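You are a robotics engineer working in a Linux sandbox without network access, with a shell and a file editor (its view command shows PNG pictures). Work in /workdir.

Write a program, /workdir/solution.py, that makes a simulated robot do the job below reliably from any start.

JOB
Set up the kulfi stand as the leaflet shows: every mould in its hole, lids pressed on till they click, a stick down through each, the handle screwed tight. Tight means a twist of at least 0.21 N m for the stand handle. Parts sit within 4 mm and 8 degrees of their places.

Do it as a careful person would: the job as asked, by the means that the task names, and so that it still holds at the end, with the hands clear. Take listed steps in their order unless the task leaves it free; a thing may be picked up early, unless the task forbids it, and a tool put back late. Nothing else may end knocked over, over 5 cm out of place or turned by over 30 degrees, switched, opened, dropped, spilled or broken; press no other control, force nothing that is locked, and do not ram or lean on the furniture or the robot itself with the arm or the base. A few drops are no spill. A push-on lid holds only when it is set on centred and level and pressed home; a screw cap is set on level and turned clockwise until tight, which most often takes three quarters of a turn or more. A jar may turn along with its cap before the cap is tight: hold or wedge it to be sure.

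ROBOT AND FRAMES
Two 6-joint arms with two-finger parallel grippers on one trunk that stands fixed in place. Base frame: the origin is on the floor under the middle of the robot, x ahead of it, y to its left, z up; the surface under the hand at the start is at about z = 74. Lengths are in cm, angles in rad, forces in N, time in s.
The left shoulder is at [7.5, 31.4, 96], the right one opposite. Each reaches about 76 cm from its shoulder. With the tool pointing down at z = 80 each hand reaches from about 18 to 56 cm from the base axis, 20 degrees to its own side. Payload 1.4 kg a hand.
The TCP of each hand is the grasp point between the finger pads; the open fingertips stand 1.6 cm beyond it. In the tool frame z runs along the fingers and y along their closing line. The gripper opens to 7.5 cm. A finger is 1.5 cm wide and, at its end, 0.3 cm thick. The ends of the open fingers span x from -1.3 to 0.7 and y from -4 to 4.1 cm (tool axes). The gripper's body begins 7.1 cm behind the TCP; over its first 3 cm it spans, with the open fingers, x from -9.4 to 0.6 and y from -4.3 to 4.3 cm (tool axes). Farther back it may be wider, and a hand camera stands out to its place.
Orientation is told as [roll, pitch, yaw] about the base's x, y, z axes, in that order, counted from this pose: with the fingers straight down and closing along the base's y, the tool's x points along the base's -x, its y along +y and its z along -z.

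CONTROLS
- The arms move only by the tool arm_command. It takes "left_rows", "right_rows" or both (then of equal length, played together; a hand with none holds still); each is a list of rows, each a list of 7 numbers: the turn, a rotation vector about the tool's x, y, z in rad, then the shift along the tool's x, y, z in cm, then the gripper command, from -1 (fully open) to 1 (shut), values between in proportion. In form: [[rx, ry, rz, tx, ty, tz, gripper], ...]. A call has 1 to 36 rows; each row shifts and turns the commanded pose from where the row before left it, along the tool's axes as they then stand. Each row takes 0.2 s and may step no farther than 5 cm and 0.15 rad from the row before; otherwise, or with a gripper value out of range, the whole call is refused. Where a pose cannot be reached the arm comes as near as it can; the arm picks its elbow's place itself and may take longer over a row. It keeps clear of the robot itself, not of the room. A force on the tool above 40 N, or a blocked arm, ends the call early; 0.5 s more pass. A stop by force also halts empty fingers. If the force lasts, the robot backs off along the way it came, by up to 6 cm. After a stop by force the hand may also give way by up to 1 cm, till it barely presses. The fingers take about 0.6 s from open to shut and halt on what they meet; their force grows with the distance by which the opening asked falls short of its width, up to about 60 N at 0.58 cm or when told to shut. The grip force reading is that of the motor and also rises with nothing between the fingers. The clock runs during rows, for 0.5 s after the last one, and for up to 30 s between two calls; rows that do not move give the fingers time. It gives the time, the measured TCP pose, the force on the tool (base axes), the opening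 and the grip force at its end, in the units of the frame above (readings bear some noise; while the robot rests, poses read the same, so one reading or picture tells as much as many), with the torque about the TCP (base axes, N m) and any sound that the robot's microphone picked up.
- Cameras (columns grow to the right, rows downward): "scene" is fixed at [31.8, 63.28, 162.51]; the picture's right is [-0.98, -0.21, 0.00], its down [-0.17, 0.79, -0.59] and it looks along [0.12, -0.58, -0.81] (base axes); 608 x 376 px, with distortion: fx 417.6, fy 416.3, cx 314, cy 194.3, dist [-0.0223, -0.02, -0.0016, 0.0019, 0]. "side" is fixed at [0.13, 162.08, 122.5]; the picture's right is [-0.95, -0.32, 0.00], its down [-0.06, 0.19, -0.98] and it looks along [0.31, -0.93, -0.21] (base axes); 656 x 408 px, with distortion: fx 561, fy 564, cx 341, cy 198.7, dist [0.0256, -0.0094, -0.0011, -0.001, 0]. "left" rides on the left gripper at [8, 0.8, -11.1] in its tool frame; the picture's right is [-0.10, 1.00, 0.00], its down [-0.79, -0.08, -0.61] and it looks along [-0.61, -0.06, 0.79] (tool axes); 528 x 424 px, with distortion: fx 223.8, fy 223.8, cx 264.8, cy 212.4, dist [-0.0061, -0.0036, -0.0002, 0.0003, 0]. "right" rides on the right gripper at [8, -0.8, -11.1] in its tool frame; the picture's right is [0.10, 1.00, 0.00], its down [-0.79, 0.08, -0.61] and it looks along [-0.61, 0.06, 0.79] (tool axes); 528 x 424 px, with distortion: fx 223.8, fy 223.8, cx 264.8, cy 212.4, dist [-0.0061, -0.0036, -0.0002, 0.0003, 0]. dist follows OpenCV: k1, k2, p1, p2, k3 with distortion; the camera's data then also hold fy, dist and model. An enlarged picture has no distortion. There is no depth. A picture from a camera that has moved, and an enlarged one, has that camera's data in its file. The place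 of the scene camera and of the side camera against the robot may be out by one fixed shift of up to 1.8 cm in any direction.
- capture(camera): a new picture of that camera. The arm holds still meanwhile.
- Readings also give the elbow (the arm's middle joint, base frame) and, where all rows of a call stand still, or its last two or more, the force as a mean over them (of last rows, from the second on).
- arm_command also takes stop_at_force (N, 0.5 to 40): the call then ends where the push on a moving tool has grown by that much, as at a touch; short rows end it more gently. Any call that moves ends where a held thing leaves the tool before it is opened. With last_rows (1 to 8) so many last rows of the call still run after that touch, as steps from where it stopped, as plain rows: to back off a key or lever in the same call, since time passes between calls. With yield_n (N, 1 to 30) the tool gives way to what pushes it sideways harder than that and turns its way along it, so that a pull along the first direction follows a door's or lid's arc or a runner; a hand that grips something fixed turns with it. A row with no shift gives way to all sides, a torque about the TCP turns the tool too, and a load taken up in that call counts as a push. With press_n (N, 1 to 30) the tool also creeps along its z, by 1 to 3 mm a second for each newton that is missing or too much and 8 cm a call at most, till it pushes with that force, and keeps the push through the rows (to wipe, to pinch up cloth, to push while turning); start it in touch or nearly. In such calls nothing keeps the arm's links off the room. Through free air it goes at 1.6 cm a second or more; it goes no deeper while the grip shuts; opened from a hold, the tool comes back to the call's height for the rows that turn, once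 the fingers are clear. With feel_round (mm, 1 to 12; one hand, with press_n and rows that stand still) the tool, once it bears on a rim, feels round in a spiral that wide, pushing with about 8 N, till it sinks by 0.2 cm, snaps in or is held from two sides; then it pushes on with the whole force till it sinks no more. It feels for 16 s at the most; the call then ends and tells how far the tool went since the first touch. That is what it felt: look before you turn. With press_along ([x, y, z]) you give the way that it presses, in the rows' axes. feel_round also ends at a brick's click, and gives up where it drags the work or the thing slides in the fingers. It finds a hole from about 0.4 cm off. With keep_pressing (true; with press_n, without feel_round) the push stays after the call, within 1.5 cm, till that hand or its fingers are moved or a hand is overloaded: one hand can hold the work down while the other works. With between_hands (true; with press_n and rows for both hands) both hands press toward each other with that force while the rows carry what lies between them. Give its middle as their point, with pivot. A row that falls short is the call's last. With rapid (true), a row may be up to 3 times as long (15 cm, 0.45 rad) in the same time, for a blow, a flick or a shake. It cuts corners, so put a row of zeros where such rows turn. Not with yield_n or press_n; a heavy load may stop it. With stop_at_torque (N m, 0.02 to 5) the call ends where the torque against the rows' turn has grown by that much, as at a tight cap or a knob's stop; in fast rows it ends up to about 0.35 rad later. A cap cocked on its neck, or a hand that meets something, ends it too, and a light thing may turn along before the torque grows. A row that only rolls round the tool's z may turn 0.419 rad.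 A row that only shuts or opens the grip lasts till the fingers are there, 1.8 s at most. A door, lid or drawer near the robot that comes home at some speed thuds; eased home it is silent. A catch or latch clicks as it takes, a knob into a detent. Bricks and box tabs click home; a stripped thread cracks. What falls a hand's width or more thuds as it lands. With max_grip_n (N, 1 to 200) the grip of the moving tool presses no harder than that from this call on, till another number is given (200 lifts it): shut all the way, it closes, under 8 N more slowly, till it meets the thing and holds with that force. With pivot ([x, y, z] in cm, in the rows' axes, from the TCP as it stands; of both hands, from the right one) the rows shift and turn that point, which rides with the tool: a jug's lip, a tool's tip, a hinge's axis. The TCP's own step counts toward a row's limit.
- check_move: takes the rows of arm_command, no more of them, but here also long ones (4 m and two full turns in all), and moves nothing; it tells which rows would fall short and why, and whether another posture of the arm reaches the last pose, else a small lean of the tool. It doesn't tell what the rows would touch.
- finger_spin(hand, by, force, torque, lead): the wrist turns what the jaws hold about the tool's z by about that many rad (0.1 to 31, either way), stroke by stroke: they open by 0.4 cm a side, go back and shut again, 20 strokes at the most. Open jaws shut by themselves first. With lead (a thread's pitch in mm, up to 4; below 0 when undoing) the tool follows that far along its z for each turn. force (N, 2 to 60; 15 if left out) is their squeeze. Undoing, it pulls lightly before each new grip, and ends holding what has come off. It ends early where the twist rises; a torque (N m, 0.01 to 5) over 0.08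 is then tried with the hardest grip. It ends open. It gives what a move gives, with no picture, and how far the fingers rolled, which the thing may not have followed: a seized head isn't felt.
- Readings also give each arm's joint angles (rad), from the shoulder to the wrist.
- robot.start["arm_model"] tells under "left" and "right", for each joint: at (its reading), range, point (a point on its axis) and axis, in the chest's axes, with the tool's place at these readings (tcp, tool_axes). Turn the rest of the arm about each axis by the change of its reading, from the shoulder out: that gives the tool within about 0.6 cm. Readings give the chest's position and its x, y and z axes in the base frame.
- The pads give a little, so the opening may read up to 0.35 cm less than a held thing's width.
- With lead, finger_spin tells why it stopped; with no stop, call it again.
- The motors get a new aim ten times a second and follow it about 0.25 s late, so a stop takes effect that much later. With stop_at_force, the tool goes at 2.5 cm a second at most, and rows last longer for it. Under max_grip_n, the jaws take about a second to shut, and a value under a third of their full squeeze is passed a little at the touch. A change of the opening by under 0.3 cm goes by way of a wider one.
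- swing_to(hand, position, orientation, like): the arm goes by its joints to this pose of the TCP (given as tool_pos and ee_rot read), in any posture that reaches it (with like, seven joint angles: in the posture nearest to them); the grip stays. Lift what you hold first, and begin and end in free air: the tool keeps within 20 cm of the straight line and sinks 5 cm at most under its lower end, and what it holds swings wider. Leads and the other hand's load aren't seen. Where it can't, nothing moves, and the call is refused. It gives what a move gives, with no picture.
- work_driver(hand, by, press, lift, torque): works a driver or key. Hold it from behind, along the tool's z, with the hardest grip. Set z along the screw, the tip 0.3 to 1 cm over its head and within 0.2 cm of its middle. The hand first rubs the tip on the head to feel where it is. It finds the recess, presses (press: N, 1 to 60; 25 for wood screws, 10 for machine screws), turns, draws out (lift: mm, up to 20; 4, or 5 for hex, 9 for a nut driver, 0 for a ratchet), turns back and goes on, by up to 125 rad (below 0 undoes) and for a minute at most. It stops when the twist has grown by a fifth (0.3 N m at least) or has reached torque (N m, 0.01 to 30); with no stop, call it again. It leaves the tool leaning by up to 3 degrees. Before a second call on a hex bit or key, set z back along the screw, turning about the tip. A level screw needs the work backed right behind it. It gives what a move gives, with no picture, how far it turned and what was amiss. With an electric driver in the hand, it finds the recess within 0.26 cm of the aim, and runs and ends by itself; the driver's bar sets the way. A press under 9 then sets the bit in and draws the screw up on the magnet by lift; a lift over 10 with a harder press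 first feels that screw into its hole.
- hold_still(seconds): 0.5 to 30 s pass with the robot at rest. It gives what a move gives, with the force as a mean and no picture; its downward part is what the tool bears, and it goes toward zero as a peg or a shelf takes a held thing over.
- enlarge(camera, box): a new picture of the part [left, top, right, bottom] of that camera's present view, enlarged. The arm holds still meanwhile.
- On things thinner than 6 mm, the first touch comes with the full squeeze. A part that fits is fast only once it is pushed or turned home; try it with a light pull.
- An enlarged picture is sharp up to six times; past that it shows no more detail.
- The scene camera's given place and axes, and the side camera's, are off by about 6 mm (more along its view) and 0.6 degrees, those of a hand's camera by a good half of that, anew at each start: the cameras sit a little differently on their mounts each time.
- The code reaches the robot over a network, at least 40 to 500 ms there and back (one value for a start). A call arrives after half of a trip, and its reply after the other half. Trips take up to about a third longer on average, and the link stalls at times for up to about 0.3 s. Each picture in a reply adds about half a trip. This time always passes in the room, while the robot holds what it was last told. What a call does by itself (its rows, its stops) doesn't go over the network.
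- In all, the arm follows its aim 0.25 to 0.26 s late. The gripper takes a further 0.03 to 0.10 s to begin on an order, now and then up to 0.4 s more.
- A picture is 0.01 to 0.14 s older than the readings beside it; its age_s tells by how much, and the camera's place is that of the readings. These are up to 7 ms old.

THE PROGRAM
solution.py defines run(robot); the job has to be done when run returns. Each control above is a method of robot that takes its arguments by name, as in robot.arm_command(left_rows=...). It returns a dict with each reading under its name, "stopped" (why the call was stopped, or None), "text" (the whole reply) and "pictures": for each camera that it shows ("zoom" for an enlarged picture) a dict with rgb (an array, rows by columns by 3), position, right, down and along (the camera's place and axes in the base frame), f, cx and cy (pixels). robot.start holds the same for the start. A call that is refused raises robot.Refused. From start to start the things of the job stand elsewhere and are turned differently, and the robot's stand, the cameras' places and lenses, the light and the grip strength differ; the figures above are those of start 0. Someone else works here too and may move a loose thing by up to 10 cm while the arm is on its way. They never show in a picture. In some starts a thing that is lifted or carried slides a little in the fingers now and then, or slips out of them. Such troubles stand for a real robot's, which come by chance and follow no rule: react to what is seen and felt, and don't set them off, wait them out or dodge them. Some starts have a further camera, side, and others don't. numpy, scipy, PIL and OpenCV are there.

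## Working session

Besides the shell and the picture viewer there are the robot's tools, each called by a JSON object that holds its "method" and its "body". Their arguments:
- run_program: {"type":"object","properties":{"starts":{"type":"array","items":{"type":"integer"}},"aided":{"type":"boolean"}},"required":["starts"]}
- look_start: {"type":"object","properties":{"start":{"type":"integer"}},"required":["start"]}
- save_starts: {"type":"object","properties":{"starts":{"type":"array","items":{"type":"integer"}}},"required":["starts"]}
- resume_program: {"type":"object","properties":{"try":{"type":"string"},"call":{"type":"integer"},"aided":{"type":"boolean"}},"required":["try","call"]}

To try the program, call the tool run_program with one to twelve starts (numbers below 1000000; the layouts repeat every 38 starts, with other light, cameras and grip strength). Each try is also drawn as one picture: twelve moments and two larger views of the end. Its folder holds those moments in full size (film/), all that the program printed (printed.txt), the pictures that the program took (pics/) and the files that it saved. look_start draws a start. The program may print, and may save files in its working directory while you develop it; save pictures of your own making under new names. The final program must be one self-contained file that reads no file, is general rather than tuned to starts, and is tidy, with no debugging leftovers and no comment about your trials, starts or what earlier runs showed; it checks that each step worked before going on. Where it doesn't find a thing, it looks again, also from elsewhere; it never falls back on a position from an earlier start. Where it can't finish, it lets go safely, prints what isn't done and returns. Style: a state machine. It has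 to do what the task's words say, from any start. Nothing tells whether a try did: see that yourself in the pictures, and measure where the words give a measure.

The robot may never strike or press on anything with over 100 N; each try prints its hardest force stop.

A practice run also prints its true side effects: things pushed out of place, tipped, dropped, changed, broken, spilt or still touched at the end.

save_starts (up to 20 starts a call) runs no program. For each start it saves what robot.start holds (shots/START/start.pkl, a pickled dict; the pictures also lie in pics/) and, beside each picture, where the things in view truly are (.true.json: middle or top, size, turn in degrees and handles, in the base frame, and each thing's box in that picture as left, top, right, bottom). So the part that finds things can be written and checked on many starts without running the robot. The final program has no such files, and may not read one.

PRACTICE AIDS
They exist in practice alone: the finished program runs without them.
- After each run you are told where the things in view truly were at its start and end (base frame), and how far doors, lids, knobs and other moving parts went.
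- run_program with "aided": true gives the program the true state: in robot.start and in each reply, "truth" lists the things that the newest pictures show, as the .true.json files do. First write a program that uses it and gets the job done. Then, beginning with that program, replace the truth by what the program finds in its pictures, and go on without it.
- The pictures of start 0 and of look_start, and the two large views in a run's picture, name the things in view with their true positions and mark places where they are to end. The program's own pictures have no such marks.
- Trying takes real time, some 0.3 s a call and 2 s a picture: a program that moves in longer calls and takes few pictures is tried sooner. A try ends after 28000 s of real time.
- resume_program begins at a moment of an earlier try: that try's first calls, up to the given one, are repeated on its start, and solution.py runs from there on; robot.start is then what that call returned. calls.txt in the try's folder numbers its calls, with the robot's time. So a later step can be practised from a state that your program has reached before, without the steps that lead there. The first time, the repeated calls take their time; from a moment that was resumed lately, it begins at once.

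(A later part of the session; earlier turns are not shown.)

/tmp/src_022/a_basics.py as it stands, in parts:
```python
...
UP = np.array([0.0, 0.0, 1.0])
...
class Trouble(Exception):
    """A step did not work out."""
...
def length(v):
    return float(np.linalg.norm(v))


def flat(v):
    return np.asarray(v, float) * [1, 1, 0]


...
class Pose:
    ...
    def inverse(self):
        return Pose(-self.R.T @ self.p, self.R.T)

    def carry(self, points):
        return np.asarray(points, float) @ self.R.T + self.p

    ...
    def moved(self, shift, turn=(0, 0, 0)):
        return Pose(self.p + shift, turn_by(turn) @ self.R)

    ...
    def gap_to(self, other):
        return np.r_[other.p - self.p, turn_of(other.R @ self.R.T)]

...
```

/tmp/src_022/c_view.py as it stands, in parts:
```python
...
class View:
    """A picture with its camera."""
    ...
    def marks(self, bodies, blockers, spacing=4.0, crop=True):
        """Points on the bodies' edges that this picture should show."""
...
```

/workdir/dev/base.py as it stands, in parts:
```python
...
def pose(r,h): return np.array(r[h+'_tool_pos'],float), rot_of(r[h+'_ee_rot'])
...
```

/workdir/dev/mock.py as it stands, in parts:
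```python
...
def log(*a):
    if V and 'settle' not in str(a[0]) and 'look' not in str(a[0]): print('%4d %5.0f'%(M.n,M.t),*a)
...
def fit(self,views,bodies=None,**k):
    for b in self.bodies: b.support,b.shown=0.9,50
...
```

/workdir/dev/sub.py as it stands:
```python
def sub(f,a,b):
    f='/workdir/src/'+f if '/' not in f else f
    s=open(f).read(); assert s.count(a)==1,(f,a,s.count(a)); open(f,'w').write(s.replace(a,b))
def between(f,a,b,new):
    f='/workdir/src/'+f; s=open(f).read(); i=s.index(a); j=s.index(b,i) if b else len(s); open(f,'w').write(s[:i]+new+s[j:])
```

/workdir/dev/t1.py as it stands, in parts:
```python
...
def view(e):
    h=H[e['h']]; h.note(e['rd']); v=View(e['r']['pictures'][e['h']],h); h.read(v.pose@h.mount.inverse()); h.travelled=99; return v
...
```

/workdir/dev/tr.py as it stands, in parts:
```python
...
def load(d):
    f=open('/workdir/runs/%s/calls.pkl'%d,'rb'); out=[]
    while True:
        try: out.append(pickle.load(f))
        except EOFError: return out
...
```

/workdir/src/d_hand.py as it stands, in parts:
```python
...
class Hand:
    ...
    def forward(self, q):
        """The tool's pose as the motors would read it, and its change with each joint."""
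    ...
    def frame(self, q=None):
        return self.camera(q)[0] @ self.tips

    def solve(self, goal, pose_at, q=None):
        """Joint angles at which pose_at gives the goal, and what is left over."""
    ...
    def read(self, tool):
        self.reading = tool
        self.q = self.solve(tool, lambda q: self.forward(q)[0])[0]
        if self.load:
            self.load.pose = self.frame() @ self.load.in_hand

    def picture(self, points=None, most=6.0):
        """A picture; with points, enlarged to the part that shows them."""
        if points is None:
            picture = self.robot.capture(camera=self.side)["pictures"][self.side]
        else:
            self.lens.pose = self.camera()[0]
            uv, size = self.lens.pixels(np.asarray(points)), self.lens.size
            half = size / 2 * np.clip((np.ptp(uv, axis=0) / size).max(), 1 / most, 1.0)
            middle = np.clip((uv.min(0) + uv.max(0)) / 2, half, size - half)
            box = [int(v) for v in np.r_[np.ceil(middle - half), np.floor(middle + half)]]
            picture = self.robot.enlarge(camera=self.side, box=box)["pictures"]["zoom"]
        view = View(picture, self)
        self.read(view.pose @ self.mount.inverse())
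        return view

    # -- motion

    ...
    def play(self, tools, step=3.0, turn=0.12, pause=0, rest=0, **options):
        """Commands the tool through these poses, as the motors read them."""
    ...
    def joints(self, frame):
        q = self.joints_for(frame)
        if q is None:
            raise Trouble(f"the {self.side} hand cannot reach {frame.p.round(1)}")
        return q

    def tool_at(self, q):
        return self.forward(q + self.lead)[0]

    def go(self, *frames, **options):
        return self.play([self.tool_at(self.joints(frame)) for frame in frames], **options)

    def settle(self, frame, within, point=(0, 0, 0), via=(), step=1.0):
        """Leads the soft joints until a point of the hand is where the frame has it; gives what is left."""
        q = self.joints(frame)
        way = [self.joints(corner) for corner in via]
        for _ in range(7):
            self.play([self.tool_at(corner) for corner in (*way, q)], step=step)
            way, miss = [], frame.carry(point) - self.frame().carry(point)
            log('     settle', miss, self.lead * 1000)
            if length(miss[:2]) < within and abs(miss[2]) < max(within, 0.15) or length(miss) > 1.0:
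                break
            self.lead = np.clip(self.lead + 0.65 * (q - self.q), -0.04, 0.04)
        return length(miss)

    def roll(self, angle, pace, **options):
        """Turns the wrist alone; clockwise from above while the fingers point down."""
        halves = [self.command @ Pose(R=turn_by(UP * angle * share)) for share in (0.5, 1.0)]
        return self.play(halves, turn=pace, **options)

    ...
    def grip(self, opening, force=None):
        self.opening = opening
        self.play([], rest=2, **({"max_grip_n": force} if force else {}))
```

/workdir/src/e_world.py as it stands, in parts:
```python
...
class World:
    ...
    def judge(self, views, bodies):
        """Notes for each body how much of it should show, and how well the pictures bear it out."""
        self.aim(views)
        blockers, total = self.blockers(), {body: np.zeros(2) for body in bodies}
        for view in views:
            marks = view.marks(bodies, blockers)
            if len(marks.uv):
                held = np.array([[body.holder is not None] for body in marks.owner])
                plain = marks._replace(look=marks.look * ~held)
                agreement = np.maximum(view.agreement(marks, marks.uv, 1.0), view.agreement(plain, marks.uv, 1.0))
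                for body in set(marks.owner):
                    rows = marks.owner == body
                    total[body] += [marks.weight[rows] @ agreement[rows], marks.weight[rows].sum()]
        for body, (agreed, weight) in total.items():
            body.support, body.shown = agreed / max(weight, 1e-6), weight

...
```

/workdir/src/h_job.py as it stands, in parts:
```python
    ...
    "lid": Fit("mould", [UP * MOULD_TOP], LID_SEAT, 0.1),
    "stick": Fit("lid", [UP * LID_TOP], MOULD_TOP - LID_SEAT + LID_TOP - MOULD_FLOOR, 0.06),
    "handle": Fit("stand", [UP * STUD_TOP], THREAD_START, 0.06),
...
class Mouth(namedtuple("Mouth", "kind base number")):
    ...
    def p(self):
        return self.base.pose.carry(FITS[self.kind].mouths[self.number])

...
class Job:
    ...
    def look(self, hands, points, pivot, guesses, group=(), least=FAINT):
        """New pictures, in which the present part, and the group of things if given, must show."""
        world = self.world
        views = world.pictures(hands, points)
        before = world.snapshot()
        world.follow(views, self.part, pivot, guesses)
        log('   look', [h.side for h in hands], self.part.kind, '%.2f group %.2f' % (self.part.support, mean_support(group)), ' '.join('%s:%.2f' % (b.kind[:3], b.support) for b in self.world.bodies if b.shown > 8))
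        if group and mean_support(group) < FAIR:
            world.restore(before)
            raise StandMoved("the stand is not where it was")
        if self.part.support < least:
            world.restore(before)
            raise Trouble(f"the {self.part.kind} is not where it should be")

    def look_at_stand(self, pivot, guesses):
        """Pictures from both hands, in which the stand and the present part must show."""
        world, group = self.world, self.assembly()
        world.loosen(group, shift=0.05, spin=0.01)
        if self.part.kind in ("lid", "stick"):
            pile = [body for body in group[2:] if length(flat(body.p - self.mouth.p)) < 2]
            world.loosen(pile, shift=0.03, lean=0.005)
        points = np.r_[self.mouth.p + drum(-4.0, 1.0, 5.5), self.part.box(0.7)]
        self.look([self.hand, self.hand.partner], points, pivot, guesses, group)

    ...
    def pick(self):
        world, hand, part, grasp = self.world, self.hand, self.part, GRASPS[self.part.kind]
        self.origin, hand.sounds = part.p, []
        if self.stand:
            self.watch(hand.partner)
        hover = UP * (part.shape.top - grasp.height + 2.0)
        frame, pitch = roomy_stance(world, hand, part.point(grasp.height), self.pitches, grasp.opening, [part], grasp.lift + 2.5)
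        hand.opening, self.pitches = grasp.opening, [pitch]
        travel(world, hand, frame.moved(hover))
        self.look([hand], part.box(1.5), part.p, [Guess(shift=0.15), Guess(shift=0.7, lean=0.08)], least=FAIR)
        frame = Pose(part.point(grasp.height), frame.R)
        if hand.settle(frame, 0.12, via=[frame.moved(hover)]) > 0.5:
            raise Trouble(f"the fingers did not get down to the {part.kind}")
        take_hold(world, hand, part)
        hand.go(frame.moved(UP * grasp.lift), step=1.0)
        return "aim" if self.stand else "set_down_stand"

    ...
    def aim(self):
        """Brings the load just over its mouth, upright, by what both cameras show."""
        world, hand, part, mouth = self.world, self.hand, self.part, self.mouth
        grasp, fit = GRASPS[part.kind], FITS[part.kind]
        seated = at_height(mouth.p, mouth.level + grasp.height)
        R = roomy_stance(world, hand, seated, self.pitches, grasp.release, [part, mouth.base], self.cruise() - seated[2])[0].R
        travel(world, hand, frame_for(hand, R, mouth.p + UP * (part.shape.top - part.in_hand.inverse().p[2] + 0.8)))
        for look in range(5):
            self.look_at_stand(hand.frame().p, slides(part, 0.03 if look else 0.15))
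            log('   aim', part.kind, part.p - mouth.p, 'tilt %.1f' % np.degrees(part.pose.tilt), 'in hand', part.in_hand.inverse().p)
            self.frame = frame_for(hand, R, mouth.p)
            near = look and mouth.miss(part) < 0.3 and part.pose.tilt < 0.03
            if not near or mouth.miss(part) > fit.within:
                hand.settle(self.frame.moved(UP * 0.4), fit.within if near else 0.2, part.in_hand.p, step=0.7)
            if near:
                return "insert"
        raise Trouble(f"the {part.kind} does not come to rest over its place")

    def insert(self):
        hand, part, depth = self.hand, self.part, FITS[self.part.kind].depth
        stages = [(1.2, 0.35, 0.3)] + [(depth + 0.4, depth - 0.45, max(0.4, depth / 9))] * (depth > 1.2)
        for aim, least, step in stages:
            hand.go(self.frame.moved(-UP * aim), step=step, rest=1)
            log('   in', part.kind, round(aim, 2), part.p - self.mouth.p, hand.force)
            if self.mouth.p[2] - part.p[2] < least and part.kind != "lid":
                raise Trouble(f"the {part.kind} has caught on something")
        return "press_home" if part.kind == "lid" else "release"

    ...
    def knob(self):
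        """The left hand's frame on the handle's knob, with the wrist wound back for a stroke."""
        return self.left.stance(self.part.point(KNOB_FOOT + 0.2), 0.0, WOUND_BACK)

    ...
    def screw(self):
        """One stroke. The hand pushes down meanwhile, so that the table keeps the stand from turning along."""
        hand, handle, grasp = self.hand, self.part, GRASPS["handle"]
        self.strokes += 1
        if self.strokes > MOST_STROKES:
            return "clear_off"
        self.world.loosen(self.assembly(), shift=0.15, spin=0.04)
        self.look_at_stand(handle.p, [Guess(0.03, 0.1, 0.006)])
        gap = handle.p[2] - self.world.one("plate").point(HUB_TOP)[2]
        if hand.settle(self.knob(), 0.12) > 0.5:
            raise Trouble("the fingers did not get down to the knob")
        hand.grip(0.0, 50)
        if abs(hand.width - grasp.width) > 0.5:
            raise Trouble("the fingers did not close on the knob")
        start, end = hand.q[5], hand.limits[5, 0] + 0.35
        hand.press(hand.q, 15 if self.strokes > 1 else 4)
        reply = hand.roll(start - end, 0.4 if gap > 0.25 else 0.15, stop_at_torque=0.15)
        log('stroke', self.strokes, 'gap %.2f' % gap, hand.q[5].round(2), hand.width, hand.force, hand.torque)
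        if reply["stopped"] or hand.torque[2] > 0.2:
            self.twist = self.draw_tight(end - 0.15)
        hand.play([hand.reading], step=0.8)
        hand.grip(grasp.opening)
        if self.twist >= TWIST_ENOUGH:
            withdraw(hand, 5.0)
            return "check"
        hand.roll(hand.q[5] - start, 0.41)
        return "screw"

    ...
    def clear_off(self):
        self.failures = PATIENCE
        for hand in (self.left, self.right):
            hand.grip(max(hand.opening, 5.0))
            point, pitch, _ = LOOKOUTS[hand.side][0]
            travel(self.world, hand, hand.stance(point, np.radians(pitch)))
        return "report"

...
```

```bash
cd /workdir && cp -r src /tmp/src_024 && cat > /tmp/e.py <<'EOF'
import sys; sys.path.insert(0,'dev')
from sub import *
sub('src/d_hand.py','''        view = View(picture, self)
        self.read(view.pose @ self.mount.inverse())
''','''        view = View(picture, self)
        drift = self.mount.gap_to(self.reading.inverse() @ view.pose) / 2
        self.mount = self.mount.moved(drift[:3], drift[3:])
        self.read(view.pose @ self.mount.inverse())
''')
between('src/d_hand.py','    def settle(','    def roll(','''    def settle(self, frame, via=()):
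        """Leads the soft joints until the hand is at the frame; gives how far off it still is."""
        q = self.joints(frame)
        way = [self.joints(corner) for corner in via]
        for _ in range(7):
            self.play([self.tool_at(corner) for corner in (*way, q)], step=1.0)
            way, miss = [], frame.p - self.frame().p
            log('     settle', miss, self.lead * 1000)
            if length(miss[:2]) < 0.12 and abs(miss[2]) < 0.15 or length(miss) > 1.0:
                break
            self.lead = np.clip(self.lead + 0.65 * (q - self.q), -0.04, 0.04)
        return length(miss)

    def lower(self, frame, height, within):
        """Brings the load's foot down to this height over where the frame has it, and in line with that.

        The joints' friction changes side at every reversal, so the hand is only steered while it sinks.
        """
        foot, rises = self.load.in_hand.p, 0
        for _ in range(24):
            miss = self.load.p - frame.carry(foot)
            log('     lower', miss, self.lead * 1000)
            aims = self.solve(self.command, lambda q: self.forward(q)[0])[0]
            self.lead = np.clip(aims - 0.65 * self.q - 0.35 * self.joints(frame.moved(UP * miss[2])), -0.05, 0.05)
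            if miss[2] > height + 0.1:
                self.go(frame.moved(UP * min(miss[2] - 0.25, height + 0.4 * (miss[2] - height))), step=0.7)
            elif length(miss[:2]) > within and rises < 2:
                self.go(frame.moved(UP * (height + 1.5)), frame.moved(UP * (height + 0.6)), step=0.7, pause=1)
                rises += 1
            else:
                break

''')
sub('src/h_job.py','hand.settle(frame, 0.12, via=','hand.settle(frame, via=')
sub('src/h_job.py','hand.settle(self.knob(), 0.12)','hand.settle(self.knob())')
sub('src/h_job.py','''            near = look and mouth.miss(part) < 0.3 and part.pose.tilt < 0.03
            if not near or mouth.miss(part) > fit.within:
                hand.settle(self.frame.moved(UP * 0.4), fit.within if near else 0.2, part.in_hand.p, step=0.7)
            if near:
                return "insert"
''','''            if look and mouth.miss(part) < 0.45 and part.pose.tilt < 0.03:
                hand.lower(self.frame, 0.25, fit.within)
                return "insert"
            hand.lower(self.frame, 0.9, 0.3)
''')
sub('src/h_job.py','''part.in_hand.inverse().p[2] + 0.8)))''','''part.in_hand.inverse().p[2] + 1.0)))''')
sub('src/h_job.py',''' < least and part.kind != "lid":''',''' < least:''')
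sub('src/h_job.py','''            pile = [body for body in group[2:] if length(flat(body.p - self.mouth.p)) < 2]
''','''            pile = [body for body in group if length(flat(body.p - self.mouth.p)) < 2]
''')
sub('src/h_job.py','''MOULD_FLOOR, 0.06),''','''MOULD_FLOOR, 0.1),''')
sub('src/e_world.py','''                held = np.array([[body.holder is not None] for body in marks.owner])
                plain = marks._replace(look=marks.look * ~held)
''','''                raised = np.array([[bool(b.holder or b.mouth and b.kind == "stick")] for b in marks.owner])
                plain = marks._replace(look=marks.look * ~raised)
''')
sub('src/h_job.py','''            hand.grip(max(hand.opening, 5.0))
''','''            hand.grip(0.0 if hand.load else max(hand.opening, 5.0))
''')
EOF
python /tmp/e.py; cat dev/sub.py; sed -n 1,200p dev/mock.py
```

```text
def sub(f,a,b):
    f='/workdir/src/'+f if '/' not in f else f
    s=open(f).read(); assert s.count(a)==1,(f,a,s.count(a)); open(f,'w').write(s.replace(a,b))
def between(f,a,b,new):
    f='/workdir/src/'+f; s=open(f).read(); i=s.index(a); j=s.index(b,i) if b else len(s); open(f,'w').write(s[:i]+new+s[j:])
# offline kinematic mock: real survey replay, then a perfect robot and blind vision
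import sys,json,os,pickle; sys.path.insert(0,'/workdir/dev')
from replay import *
os.makedirs('/tmp/mock',exist_ok=True); os.chdir('/tmp/mock')
A=sys.argv[1:]; s=int(A[0]); V='v' in A
exec(source('harness.py',*[a for a in A if a.endswith('.py')]))
def log(*a):
    if V and 'settle' not in str(a[0]) and 'look' not in str(a[0]): print('%4d %5.0f'%(M.n,M.t),*a)
class Mock:
    n=0;t=0;pics=0
    class Refused(Exception): pass
    def reply(s,text=''):
        r={'stopped':None,'text':text,'time':s.t}
        for h in (job.left,job.right):
            p=s.cmd[h.side]; q=np.zeros(7); q[Hand.JOINTS]=h.solve(p,lambda q:h.forward(q)[0])[0]
            r.update({h.side+'_tool_pos':p.p,h.side+'_ee_rot':Rotation.from_matrix(p.R@TOOL_DOWN.T).as_euler('xyz'),h.side+'_joint angles':q,h.side+'_gripper_width':s.w[h.side],h.side+'_contact_force':[0,0,0],h.side+'_mean force':[0,0,0],h.side+'_ft_torque':[0,0,0.5*(job.strokes>10)],h.side+'_grip_force':0})
        return r
    def arm_command(s,**k):
        s.n+=1; s.t+=0.65
        for side in ('left','right'):
            for row in k.get(side+'_rows',[]):
                assert length(row[3:6])<=5 and length(row[:3])<=0.15 or (length(row[:2])<1e-9 and abs(row[2])<0.419),row
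                if job_state[0]!='press_home' and not (job_state[0]=='screw' and row[6]==1 and length(row[3:6])>1e-6): s.cmd[side]=s.cmd[side]@Pose(row[3:6],turn_by(row[:3]))
                s.t+=0.2
                s.w[side]=GRASPS[job.part.kind].width-0.1 if row[6]==1 else (1-row[6])*OPEN/2
        return s.reply('heard: snap' if job_state[0]=='press_home' else '')
    def finger_spin(s,**k): s.n+=1; return s.reply('the twist reached')
    def capture(s,camera,box=None):
        s.n+=1; s.pics+=1; h=getattr(job,camera); c=s.cmd[camera]@h.mount
        p=dict(s.start['pictures'][camera],position=c.p,right=c.R[:,0],down=c.R[:,1],along=c.R[:,2]); return {'pictures':{camera:p,'zoom':p}}
    enlarge=capture
M=Mock(); robot=Loose(f'/workdir/runs/010_start{s}'); M.start=robot.start
job=Job(robot); cache=f'/tmp/mock/{s}.pkl'
if os.path.exists(cache):
    B,E,T=pickle.load(open(cache,'rb'))
    for k,p,R in B: job.world.add(Body(k,Pose(p,R)),[0.1]*3+[0.01]*3)
    for h,e,t in zip(job.world.hands,E,T): h.errors=e; h.tips=Pose(*t)
else:
    job.survey(); pickle.dump(([(b.kind,b.p,b.pose.R) for b in job.world.bodies],[h.errors for h in job.world.hands],[(h.tips.p,h.tips.R) for h in job.world.hands]),open(cache,'wb'))
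def fit(self,views,bodies=None,**k):
    for b in self.bodies: b.support,b.shown=0.9,50
World.fit=World.judge=fit
M.cmd={h.side:h.command for h in (job.left,job.right)}; M.w={'left':7.5,'right':7.5}; job.left.robot=job.right.robot=job.robot=M
SPY.append(M); M.truth=[]
state='choose'; job_state=[state]
while state!='done':
    job_state[0]=state; log("== STATE",state); state=job.step(state)
print(s,'calls',M.n,'pics',M.pics,'time',round(M.t),'due',job.due())Traceback (most recent call last):
  File "/tmp/e.py", line 10, in <module>
    between('src/d_hand.py','    def settle(','    def roll(','''    def settle(self, frame, via=()):
    ~~~~~~~^^^^^^^^^^^^^^^^^^^^^^^^^^^^^^^^^^^^^^^^^^^^^^^^^^^^^^^^^^^^^^^^^^^^^^^^^^^^^^^^^^^^^^^^^^
            """Leads the soft joints until the hand is at the frame; gives how far off it still is."""
            ^^^^^^^^^^^^^^^^^^^^^^^^^^^^^^^^^^^^^^^^^^^^^^^^^^^^^^^^^^^^^^^^^^^^^^^^^^^^^^^^^^^^^^^^^^
    ...<29 lines>...
    
    
    ''')
    ^^^^
  File "/workdir/dev/sub.py", line 5, in between
    f='/workdir/src/'+f; s=open(f).read(); i=s.index(a); j=s.index(b,i) if b else len(s); open(f,'w').write(s[:i]+new+s[j:])
                           ~~~~^^^
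FileNotFoundError: [Errno 2] No such file or directory: '/workdir/src/src/d_hand.py'
```

```bash
cd /workdir && rm -rf src && cp -r /tmp/src_024 src && sed -i "s#between('src/d_hand.py'#between('d_hand.py'#" /tmp/e.py && python - <<'EOF'
s=open('/tmp/e.py').read()
s=s.replace("for _ in range(24):","for _ in range(20):").replace('''            else:
                break

\'\'\')''','''            else:
                return
        raise Trouble(f"the {self.load.kind} does not come down")

\'\'\')''')
open('/tmp/e.py','w').write(s)
EOF
python /tmp/e.py && grep -n "def lower" -A24 src/d_hand.py && export OMP_NUM_THREADS=1 && python dev/mock.py 5 && python dev/mock.py 12 v | sed -n 1,50p
```

```text
200:    def lower(self, frame, height, within):
201-        """Brings the load's foot down to this height over where the frame has it, and in line with that.
202-
203-        The joints' friction changes side at every reversal, so the hand is only steered while it sinks.
204-        """
205-        foot, rises = self.load.in_hand.p, 0
206-        for _ in range(20):
207-            miss = self.load.p - frame.carry(foot)
208-            log('     lower', miss, self.lead * 1000)
209-            aims = self.solve(self.command, lambda q: self.forward(q)[0])[0]
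210-            self.lead = np.clip(aims - 0.65 * self.q - 0.35 * self.joints(frame.moved(UP * miss[2])), -0.05, 0.05)
211-            if miss[2] > height + 0.1:
212-                self.go(frame.moved(UP * min(miss[2] - 0.25, height + 0.4 * (miss[2] - height))), step=0.7)
213-            elif length(miss[:2]) > within and rises < 2:
214-                self.go(frame.moved(UP * (height + 1.5)), frame.moved(UP * (height + 0.6)), step=0.7, pause=1)
215-                rises += 1
216-            else:
217-                return
218-        raise Trouble(f"the {self.load.kind} does not come down")
219-
220-    def roll(self, angle, pace, **options):
221-        """Turns the wrist alone; clockwise from above while the fingers point down."""
222-        halves = [self.command @ Pose(R=turn_by(UP * angle * share)) for share in (0.5, 1.0)]
223-        return self.play(halves, turn=pace, **options)
224-
not sure that a handle sits in its place
the stand is set up; the handle bore a twist of 0.50 N m
5 calls 569 pics 167 time 643 due None
   0     0 == STATE choose
   0     0 choose stand [51.62  4.61 73.97] left [20. 26. 32. 38.]
   0     0 == STATE pick
   0     0    stance [20.  0.] 7.62
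   2     4       guess (0.15, 0.0, 0.0, 0.0) 0.9 [51.62  4.61 73.97]
   4     7    grip stand 0.7000000000000001 0
   5     9 == STATE set_down_stand
   7    11       guess (0.05, 0.05, 0.010000000000000002, 0.0) 0.9 [37.96  5.15 77.6 ]
  11    16       guess (0.1, 0.0, 0.0, 0.0) 0.9 [37.97  5.15 74.  ]
  11    16 stand [37.97  5.15 74.  ] [37.97  5.15 74.  ]
  11    16 == STATE choose
  11    16 choose plate [ 51.97 -28.61  75.23] right [14. 20. 26. 32.]
  11    16 == STATE pick
  12    19    stance [14.  0.] 10.13
  14    22       guess (0.15, 0.0, 0.0, 0.0) 0.9 [ 51.97 -28.61  75.23]
  16    25    grip plate 2.3 0
  17    26 == STATE aim
  17    26    stance [14.  0.] 8.02
  20    30       guess (0.15, 0.15, 0.03, 0.0) 0.9 [37.97  5.15 84.18]
  20    30    aim plate [-0.   -0.    1.98] tilt 0.0 in hand [-0.    0.    0.62]
  20    30      lower [-0.   -0.    1.98] [0. 0. 0. 0. 0. 0.]
  21    31      lower [-0.   -0.    1.33] [ 0.   -0.02  0.04 -0.02  0.    0.  ]
  22    32      lower [-0.   -0.    1.07] [ 0.   -0.01  0.01 -0.01  0.    0.  ]
  23    33      lower [-0.   -0.    0.82] [ 0.   -0.02  0.02 -0.01  0.    0.  ]
  25    33       guess (0.03, 0.03, 0.006, 0.0) 0.9 [37.97  5.15 83.02]
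  25    33    aim plate [-0.   -0.    0.82] tilt 0.0 in hand [-0.    0.    0.62]
  25    33      lower [-0.   -0.    0.82] [ 0.   -0.02  0.03 -0.01 -0.   -0.  ]
  26    33      lower [-0.   -0.    0.48] [ 0.   -0.02  0.03 -0.01 -0.   -0.  ]
  27    34      lower [-0.   -0.    0.23] [ 0.   -0.03  0.05 -0.01 -0.   -0.  ]
  27    34 == STATE insert
  28    36    in plate 1.2 [-0.  -0.  -1.2] [0 0 0]
  29    38    in plate 3.3 [-0.  -0.  -3.3] [0 0 0]
  29    38 == STATE release
  33    41       guess (0.1, 0.1, 0.02, 0.0) 0.9 [37.97  5.14 79.3 ]
  33    41 seated plate [-0. -0.  0.] miss 0.00 tilt 0.0
  33    41 == STATE choose
  33    41 choose mould [36.03 32.55 75.2 ] left [14. 20. 26. 32.]
  33    41 == STATE pick
  34    44    stance [14.  0.] 1.77
  36    46       guess (0.15, 0.0, 0.0, 0.0) 0.9 [36.03 32.55 75.2 ]
  38    49    grip mould 4.300000000000001 0
  39    50 == STATE aim
  39    50    stance [14.  0.] 3.68
  42    55       guess (0.15, 0.15, 0.03, 0.0) 0.9 [43.23  2.26 82.56]
  42    55    aim mould [ 0.  -0.   3.1] tilt 0.0 in hand [-0.  -0.   6.7]
  42    55      lower [ 0.  -0.   3.1] [0. 0. 0. 0. 0. 0.]
  43    56      lower [ 0.   -0.    1.78] [ 0. -0.  0. -0. -0.  0.]
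  44    57      lower [ 0.   -0.    1.25] [ 0. -0.  0. -0.  0.  0.]
  45    57      lower [-0.  0.  1.] [ 0. -0.  0. -0.  0.  0.]
  46    58      lower [-0.    0.    0.75] [ 0.   -0.01  0.02 -0.01  0.   -0.  ]
```

```bash
cd /workdir && python - <<'EOF'
import sys; sys.path.insert(0,'dev')
from sub import *
sub('d_hand.py','min(miss[2] - 0.25, height + 0.4 * (miss[2] - height))','min(miss[2] - 0.28, 0.8 + 0.2 * miss[2])')
sub('h_job.py','hand.lower(self.frame, 0.9, 0.3)','hand.lower(self.frame, 1.1, 0.3)')
EOF
export OMP_NUM_THREADS=1; python dev/mock.py 5 && python dev/build.py
```

```text
not sure that a handle sits in its place
the stand is set up; the handle bore a twist of 0.50 N m
5 calls 555 pics 167 time 633 due None
1640 lines
```

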